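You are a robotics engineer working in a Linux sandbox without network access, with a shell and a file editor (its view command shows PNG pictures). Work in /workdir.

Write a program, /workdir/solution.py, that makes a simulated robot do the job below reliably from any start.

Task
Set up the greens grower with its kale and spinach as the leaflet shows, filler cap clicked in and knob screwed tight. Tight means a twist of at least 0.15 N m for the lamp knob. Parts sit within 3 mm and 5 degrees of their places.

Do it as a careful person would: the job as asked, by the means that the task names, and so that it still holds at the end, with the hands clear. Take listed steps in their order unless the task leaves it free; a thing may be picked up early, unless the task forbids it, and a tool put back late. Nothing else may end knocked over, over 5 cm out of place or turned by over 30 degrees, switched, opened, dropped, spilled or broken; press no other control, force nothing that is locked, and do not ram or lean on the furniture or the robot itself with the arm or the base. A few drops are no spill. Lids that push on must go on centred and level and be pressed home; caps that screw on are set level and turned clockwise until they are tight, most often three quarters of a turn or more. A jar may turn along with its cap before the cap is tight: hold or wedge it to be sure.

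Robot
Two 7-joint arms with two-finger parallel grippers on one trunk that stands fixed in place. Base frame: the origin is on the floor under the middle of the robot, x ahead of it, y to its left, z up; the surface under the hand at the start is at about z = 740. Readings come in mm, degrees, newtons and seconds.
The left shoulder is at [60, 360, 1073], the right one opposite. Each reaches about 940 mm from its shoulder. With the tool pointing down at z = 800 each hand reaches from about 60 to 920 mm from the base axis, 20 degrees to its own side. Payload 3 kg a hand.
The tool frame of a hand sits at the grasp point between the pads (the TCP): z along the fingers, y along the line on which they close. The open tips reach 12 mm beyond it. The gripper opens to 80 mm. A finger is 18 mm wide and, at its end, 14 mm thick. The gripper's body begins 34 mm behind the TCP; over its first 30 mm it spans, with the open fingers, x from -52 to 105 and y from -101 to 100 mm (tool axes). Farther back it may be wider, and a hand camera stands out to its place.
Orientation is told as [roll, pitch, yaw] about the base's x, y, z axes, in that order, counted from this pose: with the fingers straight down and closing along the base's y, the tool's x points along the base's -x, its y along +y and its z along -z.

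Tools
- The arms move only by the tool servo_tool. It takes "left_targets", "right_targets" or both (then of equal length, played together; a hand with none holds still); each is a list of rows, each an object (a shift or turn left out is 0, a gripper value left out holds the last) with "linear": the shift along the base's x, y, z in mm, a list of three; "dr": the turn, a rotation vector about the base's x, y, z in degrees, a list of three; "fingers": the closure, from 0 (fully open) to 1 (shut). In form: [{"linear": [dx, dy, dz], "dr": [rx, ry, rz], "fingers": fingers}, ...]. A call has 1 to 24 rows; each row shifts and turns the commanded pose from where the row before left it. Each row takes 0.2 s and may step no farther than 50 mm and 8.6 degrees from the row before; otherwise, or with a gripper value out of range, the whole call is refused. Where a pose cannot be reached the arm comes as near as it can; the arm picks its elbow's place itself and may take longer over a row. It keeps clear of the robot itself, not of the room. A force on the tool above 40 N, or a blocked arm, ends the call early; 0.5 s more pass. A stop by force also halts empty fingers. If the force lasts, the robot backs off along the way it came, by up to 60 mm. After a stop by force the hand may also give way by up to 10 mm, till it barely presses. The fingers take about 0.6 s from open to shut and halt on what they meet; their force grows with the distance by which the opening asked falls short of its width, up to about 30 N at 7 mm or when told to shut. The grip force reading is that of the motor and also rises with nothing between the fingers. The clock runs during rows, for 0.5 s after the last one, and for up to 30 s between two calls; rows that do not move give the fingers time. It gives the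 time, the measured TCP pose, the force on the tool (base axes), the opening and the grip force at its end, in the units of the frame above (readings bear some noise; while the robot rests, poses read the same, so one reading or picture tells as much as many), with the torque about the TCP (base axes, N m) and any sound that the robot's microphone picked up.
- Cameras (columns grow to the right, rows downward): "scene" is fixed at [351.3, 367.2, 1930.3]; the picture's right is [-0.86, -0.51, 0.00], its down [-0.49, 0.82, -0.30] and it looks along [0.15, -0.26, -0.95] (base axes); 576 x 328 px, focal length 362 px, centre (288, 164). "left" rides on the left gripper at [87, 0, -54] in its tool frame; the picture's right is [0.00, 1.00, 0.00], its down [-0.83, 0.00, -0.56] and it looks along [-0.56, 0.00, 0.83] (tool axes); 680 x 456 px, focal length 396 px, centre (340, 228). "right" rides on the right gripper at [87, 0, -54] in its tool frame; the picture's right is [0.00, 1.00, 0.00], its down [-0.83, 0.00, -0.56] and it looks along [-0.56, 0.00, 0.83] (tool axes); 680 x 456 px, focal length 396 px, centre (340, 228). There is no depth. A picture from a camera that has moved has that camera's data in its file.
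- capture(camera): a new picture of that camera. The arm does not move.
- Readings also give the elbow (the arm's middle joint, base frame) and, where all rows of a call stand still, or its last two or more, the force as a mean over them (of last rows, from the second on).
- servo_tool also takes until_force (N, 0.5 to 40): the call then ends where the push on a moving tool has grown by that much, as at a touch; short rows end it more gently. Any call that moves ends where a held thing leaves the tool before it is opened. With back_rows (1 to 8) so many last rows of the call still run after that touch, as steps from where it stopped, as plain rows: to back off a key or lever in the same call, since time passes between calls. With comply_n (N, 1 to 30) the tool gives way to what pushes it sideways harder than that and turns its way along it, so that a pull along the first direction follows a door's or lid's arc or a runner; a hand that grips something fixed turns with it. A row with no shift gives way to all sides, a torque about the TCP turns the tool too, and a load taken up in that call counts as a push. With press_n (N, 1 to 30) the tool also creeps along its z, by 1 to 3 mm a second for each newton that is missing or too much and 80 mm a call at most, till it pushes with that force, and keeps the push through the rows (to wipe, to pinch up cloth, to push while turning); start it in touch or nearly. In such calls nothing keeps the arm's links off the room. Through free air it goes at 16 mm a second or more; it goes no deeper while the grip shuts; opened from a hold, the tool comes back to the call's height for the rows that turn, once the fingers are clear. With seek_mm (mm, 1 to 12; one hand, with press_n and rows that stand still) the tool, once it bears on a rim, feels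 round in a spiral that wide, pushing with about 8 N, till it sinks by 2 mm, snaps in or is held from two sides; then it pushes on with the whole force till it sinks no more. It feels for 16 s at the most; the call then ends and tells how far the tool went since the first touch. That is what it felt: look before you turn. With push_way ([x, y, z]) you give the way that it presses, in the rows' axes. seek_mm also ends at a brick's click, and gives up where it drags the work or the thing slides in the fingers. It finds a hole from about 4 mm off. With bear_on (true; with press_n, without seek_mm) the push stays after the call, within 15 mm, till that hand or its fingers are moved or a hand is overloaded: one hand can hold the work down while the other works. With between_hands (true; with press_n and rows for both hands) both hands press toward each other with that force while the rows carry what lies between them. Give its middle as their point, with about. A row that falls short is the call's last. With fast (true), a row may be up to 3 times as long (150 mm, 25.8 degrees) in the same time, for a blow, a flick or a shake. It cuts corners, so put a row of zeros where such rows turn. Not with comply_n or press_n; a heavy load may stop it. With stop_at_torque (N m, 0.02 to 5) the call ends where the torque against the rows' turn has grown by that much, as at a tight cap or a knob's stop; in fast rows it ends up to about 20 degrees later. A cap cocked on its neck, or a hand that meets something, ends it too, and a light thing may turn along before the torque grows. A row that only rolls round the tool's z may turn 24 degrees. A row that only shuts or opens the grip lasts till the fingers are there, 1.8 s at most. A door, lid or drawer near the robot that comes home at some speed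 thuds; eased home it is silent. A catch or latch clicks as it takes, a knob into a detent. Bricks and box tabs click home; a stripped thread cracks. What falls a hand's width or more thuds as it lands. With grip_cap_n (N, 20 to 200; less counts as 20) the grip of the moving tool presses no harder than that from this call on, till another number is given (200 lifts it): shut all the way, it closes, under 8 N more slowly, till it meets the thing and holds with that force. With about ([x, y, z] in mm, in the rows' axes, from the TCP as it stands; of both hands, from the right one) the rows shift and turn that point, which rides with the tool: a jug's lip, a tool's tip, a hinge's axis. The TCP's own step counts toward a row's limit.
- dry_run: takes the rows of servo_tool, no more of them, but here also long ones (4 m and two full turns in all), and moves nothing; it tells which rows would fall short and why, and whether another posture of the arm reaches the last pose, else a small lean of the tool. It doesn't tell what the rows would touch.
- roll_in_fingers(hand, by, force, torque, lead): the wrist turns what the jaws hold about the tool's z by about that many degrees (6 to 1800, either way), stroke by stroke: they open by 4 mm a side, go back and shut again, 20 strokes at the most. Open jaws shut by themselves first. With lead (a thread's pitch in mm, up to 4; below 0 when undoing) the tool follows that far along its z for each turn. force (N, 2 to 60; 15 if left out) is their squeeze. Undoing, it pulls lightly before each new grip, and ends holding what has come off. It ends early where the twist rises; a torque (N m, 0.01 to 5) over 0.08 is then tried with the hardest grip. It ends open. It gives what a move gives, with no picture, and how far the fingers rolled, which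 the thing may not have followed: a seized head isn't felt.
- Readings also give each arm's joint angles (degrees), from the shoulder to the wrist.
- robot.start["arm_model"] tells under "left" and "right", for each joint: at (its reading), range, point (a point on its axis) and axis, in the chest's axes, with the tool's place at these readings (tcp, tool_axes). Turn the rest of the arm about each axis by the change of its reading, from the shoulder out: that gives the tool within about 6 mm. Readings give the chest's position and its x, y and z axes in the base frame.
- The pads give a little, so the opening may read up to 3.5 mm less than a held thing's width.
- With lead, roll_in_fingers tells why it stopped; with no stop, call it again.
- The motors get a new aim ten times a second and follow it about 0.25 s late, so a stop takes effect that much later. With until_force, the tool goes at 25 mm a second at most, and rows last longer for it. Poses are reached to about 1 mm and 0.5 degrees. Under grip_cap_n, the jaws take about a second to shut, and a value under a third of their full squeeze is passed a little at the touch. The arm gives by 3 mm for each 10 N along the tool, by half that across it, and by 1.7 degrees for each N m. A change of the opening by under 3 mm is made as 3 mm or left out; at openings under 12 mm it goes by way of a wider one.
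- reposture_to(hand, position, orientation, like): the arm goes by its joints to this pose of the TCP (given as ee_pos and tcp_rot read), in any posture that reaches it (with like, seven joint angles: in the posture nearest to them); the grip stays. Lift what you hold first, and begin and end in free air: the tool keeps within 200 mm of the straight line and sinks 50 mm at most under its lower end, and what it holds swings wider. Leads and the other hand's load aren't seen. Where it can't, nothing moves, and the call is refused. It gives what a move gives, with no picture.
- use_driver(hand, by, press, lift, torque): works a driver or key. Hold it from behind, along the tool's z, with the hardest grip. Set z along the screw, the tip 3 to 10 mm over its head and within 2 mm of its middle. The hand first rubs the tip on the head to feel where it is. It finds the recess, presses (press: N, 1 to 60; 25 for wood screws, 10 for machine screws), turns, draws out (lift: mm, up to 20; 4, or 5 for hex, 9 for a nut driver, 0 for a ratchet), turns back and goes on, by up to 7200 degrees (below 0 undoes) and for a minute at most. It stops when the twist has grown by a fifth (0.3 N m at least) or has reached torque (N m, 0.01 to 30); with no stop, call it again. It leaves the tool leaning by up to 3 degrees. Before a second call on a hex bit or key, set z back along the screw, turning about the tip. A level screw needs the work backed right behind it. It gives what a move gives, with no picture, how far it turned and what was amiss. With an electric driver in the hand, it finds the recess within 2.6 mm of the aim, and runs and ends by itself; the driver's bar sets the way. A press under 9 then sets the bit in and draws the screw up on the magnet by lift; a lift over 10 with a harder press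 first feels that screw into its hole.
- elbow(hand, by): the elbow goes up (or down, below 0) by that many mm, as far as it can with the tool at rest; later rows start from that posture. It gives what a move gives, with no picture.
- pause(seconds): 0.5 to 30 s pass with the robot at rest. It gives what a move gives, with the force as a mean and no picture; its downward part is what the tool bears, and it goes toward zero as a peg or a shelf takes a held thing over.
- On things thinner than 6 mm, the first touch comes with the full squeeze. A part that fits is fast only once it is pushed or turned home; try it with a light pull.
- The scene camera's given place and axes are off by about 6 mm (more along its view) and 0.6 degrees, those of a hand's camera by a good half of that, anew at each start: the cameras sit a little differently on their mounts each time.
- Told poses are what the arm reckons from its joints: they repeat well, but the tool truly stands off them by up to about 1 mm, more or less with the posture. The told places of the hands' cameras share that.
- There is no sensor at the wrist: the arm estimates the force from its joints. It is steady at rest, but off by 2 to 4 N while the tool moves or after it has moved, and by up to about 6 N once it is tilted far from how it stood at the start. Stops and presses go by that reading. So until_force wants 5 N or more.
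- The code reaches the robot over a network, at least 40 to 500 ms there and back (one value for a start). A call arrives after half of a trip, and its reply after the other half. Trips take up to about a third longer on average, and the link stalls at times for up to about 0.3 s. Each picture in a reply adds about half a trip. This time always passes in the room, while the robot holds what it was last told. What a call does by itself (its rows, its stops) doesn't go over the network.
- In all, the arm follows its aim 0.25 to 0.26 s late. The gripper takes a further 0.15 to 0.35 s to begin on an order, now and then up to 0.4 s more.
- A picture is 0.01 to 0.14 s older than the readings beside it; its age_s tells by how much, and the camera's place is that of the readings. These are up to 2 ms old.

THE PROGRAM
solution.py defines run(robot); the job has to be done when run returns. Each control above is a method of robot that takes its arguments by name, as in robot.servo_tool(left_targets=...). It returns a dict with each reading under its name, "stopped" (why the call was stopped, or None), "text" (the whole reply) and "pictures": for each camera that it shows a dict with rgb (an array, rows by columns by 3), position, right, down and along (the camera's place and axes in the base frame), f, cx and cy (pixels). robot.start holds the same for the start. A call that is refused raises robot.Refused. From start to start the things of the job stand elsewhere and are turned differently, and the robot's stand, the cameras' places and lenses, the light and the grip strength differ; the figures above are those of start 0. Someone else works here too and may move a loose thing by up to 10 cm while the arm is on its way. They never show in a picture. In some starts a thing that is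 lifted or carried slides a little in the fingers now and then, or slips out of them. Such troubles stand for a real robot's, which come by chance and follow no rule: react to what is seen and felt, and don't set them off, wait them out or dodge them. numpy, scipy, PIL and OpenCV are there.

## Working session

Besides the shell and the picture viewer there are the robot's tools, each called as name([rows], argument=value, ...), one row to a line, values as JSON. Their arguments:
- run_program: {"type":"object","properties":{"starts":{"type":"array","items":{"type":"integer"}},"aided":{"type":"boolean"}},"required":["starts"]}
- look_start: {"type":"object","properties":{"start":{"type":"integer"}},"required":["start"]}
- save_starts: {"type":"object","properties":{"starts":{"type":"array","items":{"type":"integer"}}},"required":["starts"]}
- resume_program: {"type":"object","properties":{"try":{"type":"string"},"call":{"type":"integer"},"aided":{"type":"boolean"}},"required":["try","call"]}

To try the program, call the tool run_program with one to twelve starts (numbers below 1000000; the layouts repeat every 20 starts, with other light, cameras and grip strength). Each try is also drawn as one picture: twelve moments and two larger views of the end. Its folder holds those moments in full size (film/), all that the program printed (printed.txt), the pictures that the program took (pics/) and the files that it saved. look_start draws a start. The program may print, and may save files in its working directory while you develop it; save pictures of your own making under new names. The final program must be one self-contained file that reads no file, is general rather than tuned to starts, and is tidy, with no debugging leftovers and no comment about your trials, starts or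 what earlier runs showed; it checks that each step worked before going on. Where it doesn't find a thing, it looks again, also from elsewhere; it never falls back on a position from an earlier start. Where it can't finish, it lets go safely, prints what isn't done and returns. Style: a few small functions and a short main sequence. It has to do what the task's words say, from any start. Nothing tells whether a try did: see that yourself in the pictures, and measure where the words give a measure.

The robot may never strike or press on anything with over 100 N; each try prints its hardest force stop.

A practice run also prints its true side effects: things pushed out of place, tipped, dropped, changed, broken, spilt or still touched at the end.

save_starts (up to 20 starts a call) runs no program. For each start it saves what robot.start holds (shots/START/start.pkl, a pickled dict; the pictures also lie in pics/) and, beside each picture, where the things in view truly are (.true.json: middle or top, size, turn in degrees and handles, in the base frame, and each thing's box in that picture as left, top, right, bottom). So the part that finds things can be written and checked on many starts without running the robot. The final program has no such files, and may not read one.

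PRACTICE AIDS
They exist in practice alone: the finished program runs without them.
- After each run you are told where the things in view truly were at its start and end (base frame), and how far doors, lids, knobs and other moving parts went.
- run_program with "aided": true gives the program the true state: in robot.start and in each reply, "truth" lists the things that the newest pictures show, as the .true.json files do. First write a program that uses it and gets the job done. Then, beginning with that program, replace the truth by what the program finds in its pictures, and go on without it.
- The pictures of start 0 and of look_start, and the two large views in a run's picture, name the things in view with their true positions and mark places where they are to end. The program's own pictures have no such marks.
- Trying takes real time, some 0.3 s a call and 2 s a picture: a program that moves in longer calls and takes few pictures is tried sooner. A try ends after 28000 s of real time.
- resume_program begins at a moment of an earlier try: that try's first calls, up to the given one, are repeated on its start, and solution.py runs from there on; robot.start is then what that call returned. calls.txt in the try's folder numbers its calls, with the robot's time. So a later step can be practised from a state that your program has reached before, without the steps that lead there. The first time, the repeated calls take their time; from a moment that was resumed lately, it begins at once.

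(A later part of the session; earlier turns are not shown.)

resume_program(try="040_start146", call=367)

```text
start 146: the program ran to its end; ended at 683 s after 18 calls; force stops 0; side effects: none; picture: runs/042_start146/film.png
truly, at the start (base frame, mm): grower tank middle [613.0, 201.0, 775.0], turned -169.0 degrees; water pump middle [713.0, 18.0, 771.0], turned -90.0 degrees; planting deck middle [669.0, 516.0, 765.0], turned -82.0 degrees; net basket middle [493.0, 18.0, 774.0], turned -90.0 degrees; kale plug middle [571.0, -147.0, 773.0], turned -23.0 degrees; clear dome middle [641.0, 18.0, 767.0], turned -90.0 degrees; net basket middle [493.0, -54.0, 774.0], turned -90.0 degrees; kale plug middle [567.0, 18.0, 773.0], turned -90.0 degrees; clear dome middle [641.0, -54.0, 767.0], turned -90.0 degrees; net basket middle [493.0, -126.0, 774.0], turned -90.0 degrees; spinach plug middle [784.0, -133.0, 751.0], turned -96.0 degrees; clear dome middle [641.0, -126.0, 767.0], turned -90.0 degrees; spinach plug middle [588.0, -60.0, 773.0], turned 120.0 degrees; clear dome middle [585.0, -245.0, 765.0], turned -78.0 degrees; water gauge middle [713.0, -198.0, 784.0], turned -90.0 degrees; lamp post middle [458.0, 487.0, 763.0], turned 64.0 degrees
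truly, at the end (base frame, mm): grower tank middle [493.0, 163.0, 775.0], turned -179.0 degrees; planting deck middle [493.0, 181.0, 820.0], turned -179.0 degrees; net basket middle [583.0, 165.0, 801.0], turned -91.0 degrees; kale plug middle [524.0, 164.0, 804.0], turned -2.0 degrees; clear dome middle [463.0, 163.0, 837.0], turned -123.0 degrees; net basket middle [463.0, 163.0, 801.0], turned -69.0 degrees; kale plug middle [583.0, 166.0, 804.0], turned -88.0 degrees; clear dome middle [583.0, 165.0, 837.0], turned -91.0 degrees; net basket middle [523.0, 164.0, 801.0], turned -79.0 degrees; spinach plug middle [403.0, 161.0, 804.0], turned -133.0 degrees; clear dome middle [523.0, 164.0, 837.0], turned -119.0 degrees; net basket middle [403.0, 161.0, 801.0], turned 94.0 degrees; spinach plug middle [464.0, 162.0, 804.0], turned 165.0 degrees; clear dome middle [403.0, 161.0, 837.0], turned 2.0 degrees; water gauge middle [572.0, 216.0, 795.0], turned -14.0 degrees; lamp post middle [458.0, 487.0, 763.0], turned 47.0 degrees
stopped the gauge slipped out
```

```bash
cd /workdir; grep -E "DROP|seated" runs/042*/log.txt
```

```text
(no output)
```

```bash
cd /workdir; ls; cat build.sh; wc -l src/*.py; cat resume.sh; cat lg.sh
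```

```text
a1.py
a2.py
a3.py
a4.py
a5.py
a6.py
allprint.txt
b1.py
b10.py
b11.py
b12.py
b2.py
b3.py
b4.py
b5.py
b6.py
b7.py
b8.py
b9.py
build.sh
c1.py
c2.py
c3.py
c4.py
c5.py
cache
cal1.pkl
cal1.py
col.py
d1.py
d2.py
d3.py
d4.py
d5.py
d6.py
d7.py
d8.py
dev.py
dv.py
e1.py
e2.py
ed.py
exp1.py
exp2.py
explib.py
fin.py
fin2.py
geo.py
lab.py
lay.txt
lf.py
lg.sh
m1.py
m10.py
m2.py
m3.py
m4.py
m5.py
m6.py
m7.py
m8.py
m9.py
mem.py
o1.txt
o2.txt
ov.py
pics
ps.py
ps1.txt
q1.py
q2.py
q3.py
q4.py
q5.py
q6.py
reg.py
reg2.py
reg3.py
resume.sh
runs
shots
sm.sh
sol_v16.py
solution.py
src
src_v13
src_v14
src_v15
src_v16
src_v17
start0
t1.py
t2.py
t3.py
t4.py
t5.py
t6.py
util.py
v
#!/bin/bash
cd /workdir
if [ "$1" = final ]; then cat src/[1-9]*.py | grep -vE '^\s*note\(' > solution.py; else cat src/[1-9]*.py dev.py > solution.py; fi
python3 -c "import ast;ast.parse(open('solution.py').read())"
  146 src/1_geometry.py
  125 src/2_parts.py
  479 src/3_vision.py
  120 src/4_scene.py
  234 src/5_hand.py
  209 src/6_survey.py
  266 src/7_handling.py
  329 src/8_job.py
 1908 total
#!/bin/bash
# usage: resume.sh RUN step [upto]
cd /workdir; ./build.sh; d=$(ls -d runs/$1*|head -1); f=$d/state$(printf %02d $2).z
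echo "_STATE='$(base64 -w0 $f)';_UPTO=${3:-99}" >> solution.py; grep "STEP $2 " $d/log.txt; basename $d
#!/bin/bash
# usage: lg.sh run from to
f=$(ls -d /workdir/runs/$1*|head -1)/log.txt
awk -v a=${2:-0} -v b=${3:-99999} '{if($2~/^#/){n=substr($2,2)+0}; if(n>=a&&n<=b)print}' $f | grep -v capture | sed "s/'grip_cap_n'/cap/;s/'until_force'/until/;s/'//g;s/, /,/g;s/  */ /g;s/: /:/g" | cut -c1-${4:-260}
```

```bash
cd /workdir; cat src/8_job.py
```

```text
# ---------------------------------------------------------------- bringing the tank within reach

def strain(scene, hands, poses):
    """How hard it is for the arms to reach the seats at each of the tank's poses."""
    seats = [(*xy, 0) for xy in (*BASKET_HOLES, GAUGE_HOLE, FILLER_HOLE, PUMP_FRAME, SOCKET)]
    seats = np.array([apply(T, seats)[:, :2] for T in poses])
    left, right = (length(seats - hand.shoulder[:2]) for hand in hands)
    excess = [right.max(1) - 770, right[:, -1] - 745, left[:, -2:].max(1) - 745,
              400 - np.minimum(left[:, -2:].min(1), right.min(1)), 120 - room_in(~scene.leaflet)[cells(seats)].min(1)]
    return [1, 2, 2, 2, 2] @ np.maximum(excess, 0)


def hemming(scene, poses):
    """How much the tank, at each of these poses, is in the way of the parts that lie around it."""
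    needs = [(t.middle, 110 if t.lying else 60, 0.3) for t in scene.loose] + [(at, 130, 2) for at in scene.cramped]
    frames, cost = inv([scene.fitted(TANK).pose, *poses]), np.zeros(len(poses))
    for spot, room, weight in needs:
        points = frames[:, :3] @ [*spot[:2], TABLE + 55, 1]
        gaps = np.min([solid.distance(points) for solid in TANK.bulk], axis=0)
        cost += weight * np.maximum(room - gaps[1:], 0) * (gaps[0] > 0)
    return cost


def better_spots(scene, hands):
    """The poses to which the tank can slide to be easier to work on, best first."""
    tank = scene.fitted(TANK)
    bare, outline = scene.bare(scene.grower), TANK.skin[TANK.skin[:, 2] < 1][::3]
    room = room_in(bare) - room_in(~bare)

    def slid(x, y, turn):
        return shifted(pose(yaw=turn) @ shifted(tank.pose, -tank.middle), tank.middle + [x, y, 0])

    moves = grid_in((-320, -260, -40), (60, 160, 40), 10)
    poses = [tank.pose] + [slid(*move) for move in moves]
    trouble = strain(scene, hands, poses) + hemming(scene, poses)
    gain = trouble[0] - trouble[1:] - 15 - length(moves * [1, 1, 3]) / 15
    for move in moves[np.argsort(-gain)[:(gain > 0).sum()]]:
        gaps = [room[cells(apply(slid(*move * part), outline))].min() for part in np.linspace(0, 1, 9)]
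        if min(gaps) >= min(gaps[0], 10) - 2 and gaps[-1] > 8:
            yield slid(*move)


def slide_tank(hand):
    """Slides the tank by a wall or by its socket to where the arms work better; tells whether it did."""
    scene, tank = hand.scene, hand.scene.fitted(TANK)
    holds = [(0, -58, 58, 0), (-40, 58, 58, 0), (40, 58, 58, 0), (-128, 0, 58, 90), (128, 0, 58, 90)]
    grasps = [pose(x, y, z, yaw=yaw + flip) @ pose(pitch=lean) @ DOWN
              for x, y, z, yaw in (holds if scene.base is tank else [(*SOCKET, 54, 90)])
              for flip in (0, 180) for lean in (0, 18, -18, 30, -30)]
    for goal in itertools.islice(better_spots(scene, (hand, hand.other)), 20):
        way, gap = (inv(tank.pose) @ goal)[:3, 3], width_at(TANK, grasps[0]) + SLACK
        cost = (hand.costs([tank.pose @ grasp for grasp in grasps], gap, scene.skylines([tank]))
                + hand.costs([goal @ grasp for grasp in grasps], gap, scene.skylines(scene.grower)))
        cost += [abs(np.cross(grasp[:3, 3], way)[2]) / length(way) + 2 * (180 - tilt(grasp)) for grasp in grasps]
        if cost.min() < np.inf:
            grasp = grasps[cost.argmin()]
            note("slide", way.round(), turn_between(tank.pose, goal).round(), grasp[:3, 3])
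            seize(hand, tank, grasp)
            hand.move(goal @ grasp, step=10)
            scene.shift_grower(levelled(hand.aim @ inv(grasp), TABLE) @ inv(tank.pose))
            release(hand)
            return True
    return False


def bring_near(hand):
    """Slides the tank, if need be, till both arms reach all its seats and the parts around it."""
    for _ in range(4):
        try:
            if not slide_tank(hand):
                return
        except Mishap as mishap:
            note("MISHAP", mishap)
            print(f"Looking at the tank again, as {mishap}.")
        hand.scene.chart(find_grower(hand))


# ---------------------------------------------------------------- fitting the parts

@dataclass(eq=False)
class Seat:
    shape: Shape
    on: Shape                # the part that takes it
    place: np.ndarray        # its pose in that part's frame
    depth: float             # how far it goes in
    shorts: tuple = (0,)     # from how far above its place it may slide in by itself
    leaves: int = 0          # 1 for spinach, -1 for kale
    grips: float = 0         # how far above its place its snap or thread begins
    sags: float = 0          # by how many mm and degrees it may sag in its seat

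    @property
    def name(self):
        return ("", "spinach ", "kale ")[self.leaves] + self.shape.name

    def pose_in(self, scene):
        return levelled(scene.fitted(self.on).pose @ self.place)


STEPS = [
    Seat(PUMP, TANK, pose(*PUMP_FRAME, 7), 8),
    Seat(DECK, TANK, pose(z=75), 8),
    *(Seat(BASKET, DECK, pose(*xy, -40), 40, (0, 12, 20)) for xy in BASKET_HOLES),
    *(Seat(PLUG, DECK, pose(*xy, -36), 48, (14, 20, 27), int(np.sign(xy[0]))) for xy in BASKET_HOLES),
    *(Seat(DOME, DECK, pose(*xy, 3), 10) for xy in BASKET_HOLES),
    Seat(GAUGE, DECK, pose(*GAUGE_HOLE, -56), 56, (0, 12, 20, 28)),
    Seat(CAP, DECK, pose(*FILLER_HOLE, -7.3), 7.3, grips=3),
    Seat(POST, TANK, pose(*SOCKET, 20), 42),
    Seat(LAMP, POST, pose(z=170), 35, sags=3),
    Seat(KNOB, LAMP, pose(z=24), 11, grips=9)]


def choose(hand, seat):
    """The best plan for one of the loose parts that fit the seat; makes way for one if need be."""
    def purpose(part):
        return plan(hand, part, alike(seat.shape, seat.pose_in(hand.scene), 18), seat.shorts, seat.shape is KNOB)

    for _ in range(5):
        parts = [t for t in hand.scene.loose if t.shape is seat.shape and t.greenness * seat.leaves >= 0]
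        if not parts:
            raise Mishap(f"no {seat.name} is in sight")
        way, part = min(map(purpose, parts), key=lambda p: p.cost), min(parts, key=lambda t: tilt(t.pose))
        note("plan", seat.name, round(min(way.cost, 9999)))
        if way.cost < 400 or not make_way(hand, part, purpose):
            if way.cost < np.inf:
                return way
            hand.scene.strike_off(part)
            hand.scene.cramped.append(part.middle)
            break
    raise Mishap(f"there is no way to fit the {seat.name}")


def feel_home(hand, seat, home, short, seek):
    """Lowers the load into its seat, with seek feeling round for the hole; tells whether it is in."""
    def is_in():
        return hand.pose[2, 3] - home[2, 3] - short - seat.grips < (9 if seat.depth > 20 and not short else 2)

    hand.go(shifted(home, UP * (seat.depth + 4)), step=10)
    touched = hand.move(shifted(home, UP * (short or -12)), step=4 if seat.depth > 20 else 2, until_force=6)
    note("depth", seat.name, (hand.pose[:3, 3] - home[:3, 3]).round(2))
    if seek and not is_in() and seat.shape is not PLUG:
        hand.press(8, seek_mm=4)
        note("depth after seek", seat.name, (hand.pose[:3, 3] - home[:3, 3]).round(2))
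    return bool(touched or short) and is_in()


def click_in(hand):
    for force in (26, 30):
        if not re.search("snap|click", hand.heard):
            hand.press(force, 2)
    if not re.search("snap|click", hand.heard):
        raise Mishap("the filler cap did not click in")


def screw_tight(hand):
    hand.load = None
    for _ in range(5):
        stopped = hand.call(hand.robot.roll_in_fingers, hand=hand.side, by=1200, force=25, torque=0.22, lead=1.25)
        hand.aim = hand.pose
        if stopped and "torque" in stopped:
            return
    raise Mishap("the knob does not get tight")


def observe(hand, seat, helped):
    """Measures the load and its seat; helped, by the other hand's camera as well."""
    scene, host = hand.scene, hand.scene.fitted(seat.on)
    views = [hand.look()] if tilt(hand.load.pose) > 150 else []
    if helped or not views:
        views += watch(hand, seat.pose_in(scene)[:3, 3] + UP * seat.depth)
    if not views:
        return
    load = see_load(hand, views)
    if seat.shape is DECK and not helped:
        return
    there = see_grower(scene, views, 3, load)
    if host is not scene.base:
        there = see_fitted(scene, host, views, load) or there and host.shape is TANK
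    if not there:
        raise Mishap("the grower is not where it was")


def insert(hand, seat, way):
    """Sets the load into its seat and lets go."""
    scene = hand.scene
    turn = inv(seat.pose_in(scene)) @ way.goal

    def home():
        return tool_for(hand, seat.pose_in(scene) @ turn)

    hand.travel(shifted(home(), UP * (seat.depth + 30)))
    if tilt(hand.load.pose) > 150:
        observe(hand, seat, helped=False)
    for attempt in range(3):
        hand.go(shifted(home(), UP * (seat.depth + 22)))
        observe(hand, seat, helped=attempt > 0)
        hand.heard, scene.highest = "", max(scene.top, Thing(seat.shape, way.goal).top)
        if feel_home(hand, seat, home(), way.short, seek=attempt > 0):
            break
        hand.lift(seat.depth + 8, step=10)
    else:
        raise Mishap(f"the {seat.name} does not go in")
    if seat.shape is CAP:
        click_in(hand)
    if seat.shape is KNOB:
        screw_tight(hand)
    release(hand, 50)


def seated(scene, seat, views):
    """Tells whether the views show a part in the seat, and if so adds it to the grower."""
    due = seat.pose_in(scene)
    part = Thing(seat.shape, due)
    if seat.shape is PLUG:
        face = grid_in((-7, -7, 50), (7, 7, 50), 2)
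        shares = [colour_share(part, views, colour, face) for colour in ("soil", "leaf", "purple")]
        note("plant", np.round(shares, 2))
        good = sum(shares) > 0.4
    else:
        fit([part], views, (2, 2, 2, 3, 3, 3), scene.things, reaches=(10, 7, 5, 3, 2))
        off, askew = length((part.pose - due)[:3, 3]), tilt(inv(due) @ part.pose)
        note("seated", seat.name, (part.pose - due)[:3, 3].round(1), round(askew, 1), round(part.support, 2), round(colour_share(part, views), 2))
        good = part.support > max(0.5, 1.05 - colour_share(part, views)) and max(off - 3.5, askew - 5) < seat.sags
    if good:
        scene.grower.append(Thing(seat.shape, part.pose if seat.sags else due, seat=seat))
    return good


def check_domes(scene, views):
    """Strikes off the domes that no longer sit in their places; tells whether all still do."""
    domes = [t for t in scene.grower if t.shape is DOME and not scene.fitted(LAMP)]
    sitting = 0
    for dome in domes:
        scene.strike_off(dome)
        sitting += seated(scene, dome.seat, views)
    return sitting == len(domes)


def install(hand, seat):
    """Fits one part and looks that it sits right."""
    scene = hand.scene
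    if seat.shape in (DECK, POST, LAMP):
        views = find_grower(hand)
        see_fitted(scene, scene.fitted(TANK), views)
        if not check_domes(scene, views):
            raise Mishap("a dome has left its place")
    way = choose(hand, seat)
    pick(hand, way)
    insert(hand, seat, way)
    if not (tilt(hand.aim) > 150 and seated(scene, seat, [hand.look()]) or seated(scene, seat, find_grower(hand))):
        raise Mishap(f"the {seat.name} is not seen in its place")


def recover(hand, seat):
    """After a mishap: puts back what is held, and looks what is where now."""
    scene, spot = hand.scene, hand.pose[:3, 3] * [1, 1, 0] + UP * (TABLE + 30)
    for holder in (hand, hand.other):
        if holder.load:
            put_down(holder, holder.source)
    views = find_grower(hand) + views_around(hand, spot, 3, 340, 8)
    if seat.shape in missing(hand) and not seat.grips:
        seated(scene, seat, views)
    check_domes(scene, views)
    for thing in list(scene.loose):
        if not borne_out(thing, views, scene.things):
            note("struck", brief(thing))
            scene.strike_off(thing)
    take_stock(hand, views, 0)
    if not scene.fitted(POST):
        bring_near(hand if hand.side == "left" else hand.other)


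def to_do(scene):
    return [seat for seat in STEPS if not any(thing.seat is seat for thing in scene.grower)]


def assemble(left, right):
    """Takes the leaflet's steps in their order, and tries again after a mishap."""
    setbacks, troubled = Counter(), False
    while to_do(left.scene):
        seat = to_do(left.scene)[0]
        hand = left if seat.shape in KIT["left"] else right
        try:
            (recover if troubled else install)(hand, seat)
            troubled = False
        except Mishap as mishap:
            note("MISHAP", mishap)
            setbacks[seat] += 1
            troubled = True
            if setbacks[seat] > 9:
                raise
            if setbacks[seat] > 1:
                hand.shunned.append((hand.aim, 100))
            print(f"Trying the {seat.name} again, as {mishap}.")


def prepare(left, right):
    scene, left_views = left.scene, survey_left(left)
    large = list(scene.loose)
    scene.loose += find(KIT["right"], scene.past_leaflet(left_views), zone_around(scene.base.middle, 300), scene.things)
    note("near", [brief(t) for t in scene.loose])
    bring_near(left)
    scene.loose = large
    take_stock(right, survey_right(right), 1)
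    take_stock(left, left_views, 1)


def withdraw(hand):
    """Lays down what the hand still holds and takes the hand away."""
    try:
        if hand.load:
            put_down(hand, hand.source)
        hand.park()
    except Mishap as mishap:
        print(f"The {hand.side} hand could not be withdrawn: {mishap}.")


def run(robot):
    scene = Scene()
    left, right = Hand(robot, "left", scene), Hand(robot, "right", scene)
    left.other, right.other = right, left
    try:
        prepare(left, right)
        assemble(left, right)
    except Mishap as mishap:
        print(f"Stopped, as {mishap}. Not fitted: {', '.join(seat.name for seat in to_do(scene))}.")
    withdraw(right)
    withdraw(left)
```

```bash
cd /workdir; cat src/7_handling.py
```

```text
# ---------------------------------------------------------------- taking and putting down

@dataclass
class Grip:
    top: tuple            # where the tool's centre goes when it comes from above, in the part's frame
    side: float = None    # the height on its axis at which it is taken when it lies
    yaws: tuple = (0,)    # 0 closes along the part's y
    force: float = 200
    stands: tuple = (0, 14, 27)     # leans from which it rights itself when let go


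GRIPS = {
    TANK: Grip((0, -58, 58)), DECK: Grip((0, -34, 14), yaws=(0, 180)), LAMP: Grip((0, 0, 25.5), yaws=(0, 180)),
    PUMP: Grip((0, 0, 35), 22, yaws=(90,)), POST: Grip((0, 0, 152), 128), BASKET: Grip((0, 0, 57), 42, stands=(0,)),
    PLUG: Grip((0, 0, 49), 41, force=20, stands=(0,)), DOME: Grip((0, 0, 16), 20, force=20),
    GAUGE: Grip((0, 0, 70), 64), CAP: Grip((0, 0, 21.5), 17), KNOB: Grip((0, 0, 17), 14)}
SLACK = 10     # how much wider than a part the fingers open


@dataclass
class Plan:
    cost: float = np.inf
    thing: Thing = None
    start: np.ndarray = None     # the thing's pose, turned to suit the grasp
    grasp: np.ndarray = None     # the tool in the thing's frame
    goal: np.ndarray = None      # the thing's pose at the end
    short: float = 0             # how far above the goal the fingers have to let go
    rough: bool = False          # whether the thing may turn as the fingers shut


def alike(shape, T, round_turns=36):
    """The poses that look the same as T."""
    return [T @ pose(yaw=a) for a in np.arange(0, 360, 360 / (shape.turns or round_turns))]


def width_at(shape, grasp):
    """How wide the shape is between the fingers."""
    x, y, z = apply(inv(grasp), shape.skin).T
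    return 2 * abs(y[(abs(x) < 8) & (abs(y) < 40) & (abs(z) < 10)]).max(initial=0)


def underside(thing):
    """The heading, in the thing's own frame, of the side on which it lies."""
    under = heading(-thing.pose[2, :3])
    return round(under / 90) * 90 if thing.shape.turns else under


def grasps_from_above(thing):
    grip = GRIPS[thing.shape]
    return [(shifted(pose(*grip.top, yaw=yaw, pitch=lean), UP * rise) @ DOWN, 3 * abs(lean))
            for lean, rise in ((0, 0), (14, 1.5), (-14, 1.5), (26, 2.5), (-26, 2.5)) for yaw in grip.yaws]


def grasps_from_the_side(thing):
    """Grasps with the fingers closing level across a thing that doesn't stand upright."""
    shape, slope = thing.shape, tilt(thing.pose)
    side = pose(z=GRIPS[shape].side if slope < 125 else shape.middle[2], yaw=underside(thing))
    return [(shifted(side @ pose(pitch=-lean), thing.pose[2, :3] * rise) @ pose(yaw=yaw) @ DOWN,
             abs(lean - slope / 2) + 0.4 * rise ** (2 if shape.turns else 3))
            for lean in slope - np.array([54, 45, 34, 24, 12, 0, -20])
            for rise in (2.5, 5, 7.5, 10, 12.5) for yaw in (0, 180)]


def rough_grasps(thing):
    """Grasps from every side, which squeeze the thing square but serve to carry it clear."""
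    middle = apply(thing.pose, thing.shape.solids[0].middle)
    for yaw, lean in itertools.product(range(0, 360, 15), ((0, 0), (0, 25), (0, -25), (15, 0), (-15, 0))):
        tool = pose(*middle, *lean, yaw) @ DOWN
        width = width_at(thing.shape, inv(thing.pose) @ tool)
        for rise in (3, 8, 14, 21):
            grasp = inv(thing.pose) @ shifted(tool, UP * rise)
            held = width_at(thing.shape, grasp)
            if held < 60 and (thing.shape.turns or held > 0.97 * width):
                yield grasp, 3 * held + 2 * rise + length(lean)


def ways_to_hold(thing, rough):
    """The thing's like poses, and grasps in its frame with how awkward they are, the best first."""
    shape, starts = thing.shape, alike(thing.shape, thing.pose)
    if rough:
        starts, grasps = [thing.pose], rough_grasps(thing)
    elif thing.lying and GRIPS[shape].side:
        starts, grasps = [T for T in starts if length(T[2] - thing.pose[2]) < 0.15], grasps_from_the_side(thing)
    else:
        grasps = grasps_from_above(thing)
    grasps = [(grasp, awkward) for grasp, awkward in grasps
              if shape.distance(apply(grasp, HAND_SKIN)).min() > 4 and width_at(shape, grasp) > 9]
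    return starts, sorted(grasps, key=lambda pair: pair[1])


def plan(hand, thing, goals, shorts=(0,), level=False, rough=False):
    """The handiest way to take the thing to one of the goals; with level, only with the tool along its axis."""
    best, skylines = Plan(), hand.scene.skylines([thing])
    starts, grasps = ways_to_hold(thing, rough)
    for grasp, awkward in grasps:
        if awkward >= best.cost or level and grasp[2, 2] > -0.99:
            break
        gap = width_at(thing.shape, grasp) + SLACK
        take = awkward + hand.costs([T @ grasp for T in starts], gap, skylines)
        for short in shorts:
            if take.min() + short < best.cost:
                put = short + hand.costs([shifted(T, UP * short) @ grasp for T in goals], gap, skylines,
                                         Thing(thing.shape, inv(grasp)))
                if take.min() + put.min() < best.cost:
                    best = Plan(take.min() + put.min(), thing, starts[take.argmin()], grasp,
                                goals[put.argmin()], short, rough)
    return best


def see_part(hand, thing):
    """Measures a loose thing from close by; one that isn't there is struck off."""
    view, wobble = hand.look(), 0.2 if tilt(thing.pose) < 3 else 2
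    fit([thing], [view], (4, 4, 0.6, wobble, wobble, 4), hand.scene.things, reaches=(12, 8, 5, 3, 2))
    if thing.support < max(0.45, 0.65 - colour_share(thing, [view], others=hand.scene.things) / 2):
        if thing.shape is not TANK:
            hand.scene.strike_off(thing)
        raise Mishap(f"the {thing.shape.name} is not where it was")
    before, thing.pose = thing.pose, right_way_round(thing, [view])
    if thing.pose is not before:
        raise Mishap(f"the {thing.shape.name} lies another way round")
    if thing.shape is PLUG:
        before, thing.greenness = thing.greenness, greenness(thing, [view]) + thing.greenness / 4
        if before * thing.greenness < 0:
            raise Mishap("the plug is of the other kind")


def release(hand, rise=40):
    hand.open(hand.width + SLACK)
    hand.lift(rise, step=15)


def seize(hand, thing, grasp, rough=False):
    """Comes down on the thing, looking at it on the way, and shuts the fingers on it."""
    over = shifted(thing.pose @ grasp, UP * 60)
    hand.travel(over)
    hand.width = width_at(thing.shape, grasp)
    hand.open(hand.width + SLACK)
    hand.go(over)
    see_part(hand, thing)
    goal = thing.pose @ grasp
    hand.go(shifted(goal, UP * 30))
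    if hand.move(goal, step=6, until_force=8):
        if hand.pose[2, 3] > goal[2, 3] + 4:
            hand.shun(goal)
            raise Mishap(f"the fingers touched something above the {thing.shape.name}")
        hand.lift(2)
    hand.shut(GRIPS[thing.shape].force)
    if not (8 if rough else max(hand.width - 5, 1.5)) < hand.gap < hand.width + 2.5:
        hand.shun(goal)
        release(hand)
        raise Mishap(f"the fingers missed the {thing.shape.name}")
    hand.width = hand.gap


def pick(hand, way):
    thing = way.thing
    thing.pose = way.start
    seize(hand, thing, way.grasp, way.rough)
    held = inv(hand.pose) @ thing.pose
    held[1, 3] -= apply(held, way.grasp[:3, 3])[1]
    hand.scene.strike_off(thing)
    hand.load, hand.source = Thing(thing.shape, held, greenness=thing.greenness), thing.pose
    hand.lift(30, step=12)


def see_load(hand, views):
    """Measures how the load sits in the fingers, in which it may have slid or turned."""
    shape, tool, best = hand.load.shape, hand.pose, (0.35, hand.pose @ hand.load.pose)
    droop = 2 if shape in (DECK, LAMP) else 0.5
    slips = [(slid, 0) for slid in (0, 3, 7, 11, 15)] + list(itertools.product((0, 6, 12), (-8, 8, -18, 18)))
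    for slid, turned in slips:
        load = Thing(shape, shifted(tool @ pose(pitch=turned) @ hand.load.pose, -UP * slid))
        deep = 2.5 if slid or turned else 0.3 * len(views) ** 2
        doubt = (2.5, 1, deep, droop, 5, 1) if turned else (1.5, 1, deep, droop, 0.5 * len(views), 0.7)
        fit([load], views, doubt, hand.scene.grower, reaches=(12, 8, 5, 3.5), axes=tool[:3, :3])
        rating = load.support - 0.1 * bool(slid or turned) - 0.1 * bool(turned)
        if rating > best[0]:
            best = rating, load.pose
            note("SLID?", shape.name, slid, turned, round(rating, 2)) if slid or turned else 0
        if best[0] > 0.8:
            break
    hand.load.pose = inv(tool) @ best[1]
    return Thing(shape, best[1])


def tool_for(hand, goal):
    """The tool pose that puts the load at the goal."""
    return goal @ inv(hand.load.pose)


def put_down(hand, goal):
    hand.travel(tool_for(hand, goal))
    if tilt(hand.load.pose) > 150:
        see_load(hand, [hand.look()])
    hand.go(shifted(tool_for(hand, goal), UP * 25))
    hand.move(shifted(tool_for(hand, goal), -UP), step=4, until_force=5)
    thing = Thing(hand.load.shape, goal, greenness=hand.load.greenness)
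    hand.scene.loose.append(thing)
    release(hand)
    return thing


def free_spots(hand, thing, owner, room):
    """Roomy spots, away from the thing and the table's edge, that both this hand and the thing's owner reach."""
    away, inland = length(MAP - thing.middle[:2]), room_in(hand.scene.wood | hand.scene.mat | hand.scene.leaflet)
    handy = np.minimum(room, thing.shape.size / 2 + 90) + np.minimum(inland, 200) / 2
    handy -= abs(length(MAP - owner.shoulder[:2]) - 560) / 5 + away / 50
    handy[(room < 40) | (away < 50) | (abs(length(MAP - hand.shoulder[:2]) - 570) > 190)] = -np.inf
    for _ in range(6):
        if handy.max() > -np.inf:
            spot = MAP[np.unravel_index(handy.argmax(), handy.shape)]
            handy[length(MAP - spot) < 90] = -np.inf
            yield spot


def serves(purpose, thing, place):
    """Whether the purpose, which plans for a thing, finds a way once the thing lies at that place."""
    before, thing.pose = thing.pose, place
    cost = purpose(thing).cost
    thing.pose = before
    return cost < 250


def ways_aside(hand, thing, owner, lean, rough):
    """Plans that lay the thing on the table at that lean, a lying one with its top towards its owner."""
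    rest, room = resting(thing.shape, lean, underside(thing), TABLE), room_in(hand.scene.bare([thing]))
    for spot in free_spots(hand, thing, owner, room):
        yaws = heading(owner.shoulder[:2] - spot) + (np.arange(-60, 61, 20) if lean > 45 else np.arange(0, 360, 20))
        goals = [pose(*spot, yaw=yaw) @ rest for yaw in yaws]
        goals = [T for T in goals if room[cells(apply(T, thing.shape.skin))].min() > 12]
        for _ in range(4):
            if not goals or (way := plan(hand, thing, goals, (0, 3), rough=rough)).cost == np.inf:
                break
            yield way
            goals = [T for T in goals if length(turn_between(T, way.goal)) > 25]


def set_aside(thing, owner, purpose=None):
    """Stands the thing up on a free spot, or else lays it there; tells whether either hand could."""
    if thing.shape in (GAUGE, POST):
        leans = [max(thing.shape.leans)]
    elif tilt(thing.pose) > 125:
        leans = [90, 105]
    else:
        leans = GRIPS[thing.shape].stands + (90,) * int(thing.lying)
    manners = [(lean, False) for lean in leans] + [(tilt(thing.pose) * thing.lying, True)]
    for hand, manner in itertools.product((owner, owner.other), manners):
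        for way in ways_aside(hand, thing, owner, *manner):
            if not purpose or serves(purpose, thing, levelled(way.goal) if manner[0] < 45 else way.goal):
                note("aside", hand.side, thing.shape.name, round(tilt(thing.pose)), "to", manner, way.goal[:2, 3], bool(purpose))
                pick(hand, way)
                laid = put_down(hand, shifted(way.goal, UP * way.short))
                hand.scene.strike_off(laid)
                inspect(owner, laid)
                return True
    return False


def make_way(hand, thing, purpose):
    """Puts the thing where it serves the purpose; else moves it, or a neighbour that hems it in."""
    near = [t for t in hand.scene.loose if length(t.middle - thing.middle) < 60 + t.shape.size / 2]
    near.sort(key=lambda t: length(t.middle - thing.middle))
    return set_aside(thing, hand, purpose) or any(
        set_aside(t, hand if t.shape in KIT[hand.side] else hand.other) for t in near)
```

```bash
cd /workdir; cat src/5_hand.py src/4_scene.py
```

```text
# ---------------------------------------------------------------- the arms

HAND_BODY = [
    Solid([(a * x, b * 102, z) for a in (-1, 1) for b in (-1, 1) for x, z in ((24, -32), (33, -48), (33, -105))]),
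    box((-54, -30), (-18, 18), (-80, -36)), box((72, 107), (-17, 17), (-77, -34)),
    box((30, 80), (-9, 9), (-92, -53)), lathe((50, -105), (90, -120), (90, -160), (60, -260))]
HAND_SKIN = np.vstack([solid.skin(step) for solid, step in zip(HAND_BODY, (10, 10, 8, 10, 18))])
LENS, SIGHT = np.array([[87, 0, -54], [-0.56, 0, 0.83]])


def outline(load):
    """Points of the hand and its load, in the tool frame."""
    return np.vstack([HAND_SKIN, [0, 0, 30]] + ([apply(load.pose, load.shape.corners)] if load else []))


def spins(axes, degrees):
    """Rotation matrices about one axis, for many angles."""
    return Rotation.from_rotvec(np.outer(degrees, axes), degrees=True).as_matrix()


class Hand:
    def __init__(self, robot, side, scene):
        self.robot, self.side, self.scene, self.reply = robot, side, scene, robot.start
        self.sign = 1 if side == "left" else -1
        self.model = {k: np.array(v, float) for k, v in robot.start["arm_model"][side].items()}
        self.chest = np.array(robot.start["chest position"], float)
        self.shoulder = self.chest + self.model["point"][0]
        self.mount, self.woods = np.zeros(6), []
        self.rigs = []           # the camera's pose in the tool frame, as told at each picture
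        self.pose = self.aim = self.read_pose()
        self.other = None        # the other hand
        self.load = None         # the thing in the fingers, posed in the tool frame
        self.width = 0           # of what the fingers are to hold
        self.source = None       # where the load was taken from
        self.heard = ""
        self.shunned = []        # tool poses that failed, each with a cost for trying its like again

    def reading(self, name):
        return np.array(self.reply[f"{self.side}_{name}"], float)

    def read_pose(self):
        return pose(*self.reading("ee_pos"), *self.reading("tcp_rot")) @ DOWN

    @property
    def gap(self):
        return float(self.reading("finger_gap"))

    def call(self, control, **arguments):
        """Uses one of the robot's controls; returns why it stopped, if it did."""
        try:
            self.reply = control(**arguments)
        except self.robot.Refused as refusal:
            raise Refusal(f"the robot refused: {refusal}") from None
        self.pose = self.read_pose()
        self.heard += self.reply["text"].partition("heard")[2]
        if self.load and (self.gap < self.width - 5 or "left the tool" in str(self.reply["stopped"])):
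            name, self.load, self.aim = self.load.shape.name, None, self.pose
            raise Mishap(f"the {name} slipped out")
        return self.reply["stopped"]

    def forward(self, joints):
        """The tool's places, axes and Jacobians for many sets of joint angles."""
        m = self.model
        R, t = np.tile(np.eye(3), (len(joints), 1, 1)), np.tile(self.chest, (len(joints), 1))
        points, axes = [], []
        for axis, point, angles in zip(m["axis"], m["point"], (joints - m["at"]).T):
            points.append(R @ point + t), axes.append(R @ axis)
            R = R @ spins(axis, angles)
            t = points[-1] - R @ point
        tip, points, axes = R @ m["tcp"] + t, np.stack(points, 1), np.stack(axes, 1)
        jacobian = np.concatenate([np.cross(axes, tip[:, None] - points) / 300, axes], 2)
        return tip, R @ m["tool_axes"].T, jacobian.transpose(0, 2, 1)

    def misgivings(self, poses):
        """The cost of each tool pose for being like one that failed; inf if the wrist would be too near the body."""
        wrists = poses[:, :3, 3] - 250 * poses[:, :3, 2]
        fine = (length(wrists - self.shoulder * [1, -1, 1]) > 230) & (length(wrists[:, :2]) > 200)
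        cost = np.where(fine, 0, np.inf)
        for T, penalty in self.shunned:
            cost[(abs(poses - T)[:, :3, :3].max((1, 2)) < 0.25) & (length((poses - T)[:, :2, 3]) < 45)] += penalty
        return cost

    def shun(self, tool):
        """Marks a pose that failed as costly, and the second time as out of the question."""
        self.shunned.append((tool, np.inf if self.misgivings(tool[None])[0] else 100))

    def postures(self, poses):
        """Elbow-up joint angles for each pose, and how awkward they are (inf if out of reach)."""
        goals = np.repeat(np.array(poses), 3, axis=0)
        low, high = self.model["range"].T + [[8], [-8]]
        joints = np.tile([0.0, 15, 0, 120, 0, 60, 0], (len(goals), 1))
        joints[:, 0] = -self.sign * heading((goals[:, :3, 3] - self.shoulder).T)
        joints[:, 6] = np.tile([-150, -45, 60], len(poses))
        for _ in range(40):
            tip, R, J = self.forward(joints)
            error = np.c_[(goals[:, :3, 3] - tip) / 300,
                          Rotation.from_matrix(goals[:, :3, :3] @ R.transpose(0, 2, 1)).as_rotvec()]
            relax = (-np.radians(joints) * [0, 0, 0.4, 0, 0.05, 0, 0])[..., None]
            Jt = J.transpose(0, 2, 1)
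            step = relax + Jt @ np.linalg.solve(J @ Jt + 1e-4 * np.eye(6), error[..., None] - J @ relax)
            step = np.degrees(step[..., 0])
            joints = np.clip(joints + step / np.maximum(1, abs(step).max(1, keepdims=True) / 25), low, high)
        cramped = np.maximum(0, 25 - np.minimum(joints - low, high - joints)).sum(1)
        cost = abs(joints) @ [0, 0, 1, 0, 0.2, 0, 0.1] + 2 * cramped + self.misgivings(goals)
        cost = np.where(length(error) < 3e-3, cost, np.inf).reshape(-1, 3)
        return joints.reshape(-1, 3, 7)[np.arange(len(cost)), cost.argmin(1)], cost.min(1)

    def cruising_height(self, tool, load=None):
        """The height at which the hand and its load pass over all the parts."""
        return self.scene.top + 60 - (outline(load) @ tool[2, :3]).min()

    def costs(self, poses, gap, skylines, load=None):
        """How ill each tool pose suits: inf if it is out of reach, the fingers touch or the body nearly does."""
        skin = np.vstack([HAND_SKIN] + [finger.skin(4) for finger in fingers(gap)])
        points = np.array([apply(T, skin) for T in poses])
        under = cells(points)
        tight = np.array([points[..., 2] < top[under] for top in skylines])
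        blocked = tight[0].any(1) | tight[2, :, :len(HAND_SKIN)].any(1)
        cost, free = np.where(blocked, np.inf, CROWDING @ tight[1:].any(2)), np.flatnonzero(~blocked)
        if len(free):
            low = [poses[i] for i in free]
            high = [shifted(T, UP * max(60, self.cruising_height(T, load) - T[2, 3])) for T in low]
            cost[free] += self.postures(low + high)[1].reshape(2, -1).max(0)
        return cost

    def headroom(self, joints):
        """By how much the hand and its load clear all the parts on the way to these joint angles."""
        tip, R, _ = self.forward(np.linspace(self.reading("joint angles"), joints, 12))
        return (tip[:, 2] + outline(self.load) @ R[:, 2].T).min() - self.scene.top

    def reposture(self, goal):
        """Goes to the goal by the joints, or to above it if the way would sag too low."""
        joints, cost = self.postures([goal])
        rise = 45 - self.headroom(joints[0])
        if rise > 10 and cost[0] < np.inf:
            note("sag", round(rise))
            self.lift(rise)
            goal = shifted(goal, UP * rise)
            joints, cost = self.postures([goal])
        if np.isinf(cost[0]):
            raise Refusal("a pose is out of reach")
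        angles = Rotation.from_matrix((goal @ DOWN)[:3, :3]).as_euler("xyz", degrees=True)
        stopped = self.call(self.robot.reposture_to, hand=self.side, position=goal[:3, 3].tolist(),
                            orientation=angles.tolist(), like=joints[0].tolist())
        self.aim = self.pose if stopped else goal
        if stopped:
            raise Mishap(stopped)

    def upright(self, tool):
        """A pose near this one, above everything, with the fingers straight down."""
        spot = apply(tool, [0, 0, -60])[:2]
        down = pose(*spot, yaw=heading(spot - self.shoulder[:2])) @ DOWN
        return shifted(down, UP * (self.cruising_height(down, self.load) + 30))

    def swing(self, goal):
        """Goes through free air by the joints; if they find no way to or from a leaning pose, by upright ones."""
        detour = [self.upright(T) for T in (self.aim, goal) if tilt(T) < 145]
        for way in [[goal]] + [detour + [goal]] * bool(detour):
            with contextlib.suppress(Refusal):
                for T in way:
                    self.reposture(T)
                return
        self.shunned.append((goal, np.inf))
        raise Refusal("the arm finds no way")

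    def servo(self, rows, **options):
        return self.call(self.robot.servo_tool, **{f"{self.side}_targets": rows}, **options)

    def move(self, goal, step=40, **options):
        """Goes straight to the goal; returns why it stopped short, if it did."""
        shift, turn = goal[:3, 3] - self.aim[:3, 3], turn_between(self.aim, goal)
        count = int(max(length(shift) / step, length(turn) / 8)) + 1
        row = {"linear": (shift / count).tolist(), "dr": (turn / count).tolist()}
        for done in range(0, count, 24):
            stopped = self.servo([row] * min(24, count - done), **options)
            if stopped:
                self.aim = self.pose
                return stopped
        self.aim = goal
        return None

    def go(self, goal, step=40, **options):
        stopped = self.move(goal, step, **options)
        if stopped:
            raise Mishap(stopped)

    def lift(self, by, step=40):
        self.go(shifted(self.aim, UP * by), step)

    def cruise(self, goal):
        """Up above everything and across till it is over the goal."""
        here, there = (self.cruising_height(T, self.load) for T in (self.aim, goal))
        if self.aim[2, 3] < here - 2:
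            self.lift(here - self.aim[2, 3])
        self.swing(shifted(goal, UP * max(0, there - goal[2, 3])))

    def park(self):
        goal = pose(380, 540 * self.sign, 1060) @ DOWN
        if length((self.aim - goal)[:3, 3]) > 20:
            self.cruise(goal)

    def travel(self, goal):
        """Goes to above the goal, once the other hand, if it is idle, is out of the way."""
        if not self.other.load:
            self.other.park()
        self.cruise(goal)

    def open(self, gap):
        self.load = None
        self.servo([{"fingers": float(np.clip(1 - gap / 80, 0, 1))}])

    def shut(self, force=200):
        self.servo([{"fingers": 1.0}, {}], grip_cap_n=force)

    def press(self, force, seconds=0.6, **options):
        """Pushes straight down with that force."""
        self.servo([{}] * int(seconds / 0.2 + 0.5), press_n=force, push_way=[0, 0, -1], **options)
        self.aim = self.pose

    def look(self):
        """Takes a picture; its place gives the tool's pose with less noise than the readings do."""
        picture = self.robot.capture(camera=self.side)["pictures"][self.side]
        self.rigs.append(inv(self.read_pose()) @ camera_pose(picture))
        self.pose = camera_pose(picture) @ inv(np.mean(self.rigs, axis=0))
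        return View(picture, self.mount, self.woods, self.pose, self.gap)

    def eyeing(self, point, distance, yaw, pitch):
        """The tool pose, above everything, at which its camera looks at the point from at least that far."""
        tool = pose(pitch=pitch, yaw=yaw) @ DOWN
        lens, sight = apply(tool, [LENS, SIGHT])
        distance = max(distance, (point[2] - lens[2] - self.cruising_height(tool)) / sight[2])
        return shifted(tool, point - lens - distance * sight)


# ---------------------------------------------------------------- what is where

MAP_LOW, MAP_CELLS, MAP_CELL = np.array([100.0, -800.0]), np.array([500, 850]), 2.0
MAP = MAP_LOW + MAP_CELL * np.moveaxis(np.indices(MAP_CELLS), 0, -1)
MARGINS, CROWDING = (0, 2, 4, 8), np.array([150, 40, 15])     # and the cost of coming nearer than each


def disc(radius):
    return cv2.getStructuringElement(cv2.MORPH_ELLIPSE, (int(radius / MAP_CELL) * 2 + 1,) * 2)


def cells(points):
    """The map's cells under these points."""
    index = np.clip(np.round((points[..., :2] - MAP_LOW) / MAP_CELL).astype(int), 0, MAP_CELLS - 1)
    return index[..., 0], index[..., 1]


def heights(things):
    """A map of the tops of these things."""
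    top = np.zeros(MAP_CELLS, np.float32)
    for thing in things:
        for solid in thing.shape.solids:
            patch = tuple(slice(c.min(), c.max() + 1) for c in cells(apply(thing.pose, solid.corners)))
            top[patch] = np.maximum(top[patch], solid.top(thing.pose, MAP[patch]))
    return top


def tidy(mask, fill, keep):
    """The mask with small gaps filled and small patches left out."""
    mask = cv2.morphologyEx(mask.astype(np.uint8), cv2.MORPH_CLOSE, disc(fill))
    return cv2.morphologyEx(mask, cv2.MORPH_OPEN, disc(keep)) > 0


def room_in(mask):
    """How far each cell of the mask is from its border."""
    return MAP_CELL * cv2.distanceTransform(mask.astype(np.uint8), cv2.DIST_L2, 5)


class Scene:
    def __init__(self):
        self.loose, self.grower = [], []
        self.wood, self.mat, self.white, self.leaflet = np.zeros((4, *MAP_CELLS), bool)
        self.ground = np.full(MAP_CELLS, TABLE, np.float32)
        self.highest = TABLE + 90     # up to where something may stand
        self.cramped = []             # places from which a part could not be taken
        self.least = 0.36             # the rating from which a lost part counts as found

    @property
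    def things(self):
        return self.loose + self.grower

    @property
    def top(self):
        return max([self.highest] + [t.top for t in self.things])

    def fitted(self, shape):
        return next((t for t in self.grower if t.shape is shape), None)

    @property
    def base(self):
        """The part by which the grower is best seen."""
        return self.fitted(DECK) or self.fitted(TANK)

    def chart(self, views):
        """Adds to the maps of the table, the mats and the leaflet, which leans away from the robot."""
        def shown(colour, z):
            return np.max([from_above(v, colour, MAP_LOW, MAP_CELLS, z, MAP_CELL)[0] for v in views], 0) > 0.6

        self.wood |= tidy(shown("wood", TABLE) | (heights(self.things) > 0), 16, 4)
        self.mat |= tidy(shown("mat", MAT), 44, 30)
        self.white |= shown("white", TABLE)
        taken = cv2.dilate(heights(self.things), disc(12)) > 0
        self.leaflet = tidy(self.white & ~self.wood & ~self.mat & ~taken, 12, 44)
        slope = TABLE + np.minimum(300, 30 + 4 * MAP_CELL * np.cumsum(self.leaflet, axis=0))
        self.ground = np.select([self.leaflet, self.mat], [slope, MAT], TABLE).astype(np.float32)

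    def past_leaflet(self, views):
        """The views with the leaflet, whose pictures look like parts, blotted out."""
        mask = cv2.dilate(self.leaflet.astype(np.float32), disc(6))
        return [v.only(1 - cv2.warpPerspective(mask, v.warp(MAP_LOW, TABLE, MAP_CELL), v.clear.shape[::-1]))
                for v in views]

    def around_mats(self, margin):
        """The corners of the mats' surroundings, which reach farther towards the robot."""
        low, high = np.percentile(MAP[self.mat if self.mat.any() else self.wood], (0.5, 99.5), axis=0)
        return low - margin - [80, 0], high + margin

    def on_table(self, zone):
        low, high = self.around_mats(170)
        return np.maximum(zone[0], low), np.minimum(zone[1], high), zone[2]

    def floor(self):
        """The height below which no part can lie: the ground, and the fitted deck but for its holes."""
        deck = self.fitted(DECK)
        if not deck:
            return self.ground
        holes = [length(MAP - apply(deck.pose, [*xy, 0])[:2]) < r for r, xy in HOLES]
        return np.maximum(self.ground, heights([deck]) * ~np.any(holes, axis=0))

    def obstacles(self, but=()):
        return np.maximum(self.ground, heights([t for t in self.things if t not in but]))

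    def skylines(self, but):
        """For each margin, the height above which a point keeps that far from everything."""
        top = self.obstacles(but) + 1
        return [cv2.dilate(top, disc(margin)) for margin in MARGINS]

    def bare(self, but=()):
        """Where the table itself is free."""
        low, high = self.around_mats(120)
        return self.wood & (self.obstacles(but) <= TABLE) & ((MAP > low) & (MAP < high)).all(-1)

    def strike_off(self, thing):
        (self.loose if thing in self.loose else self.grower).remove(thing)

    def shift_grower(self, change):
        for thing in self.grower:
            thing.pose = change @ thing.pose
```

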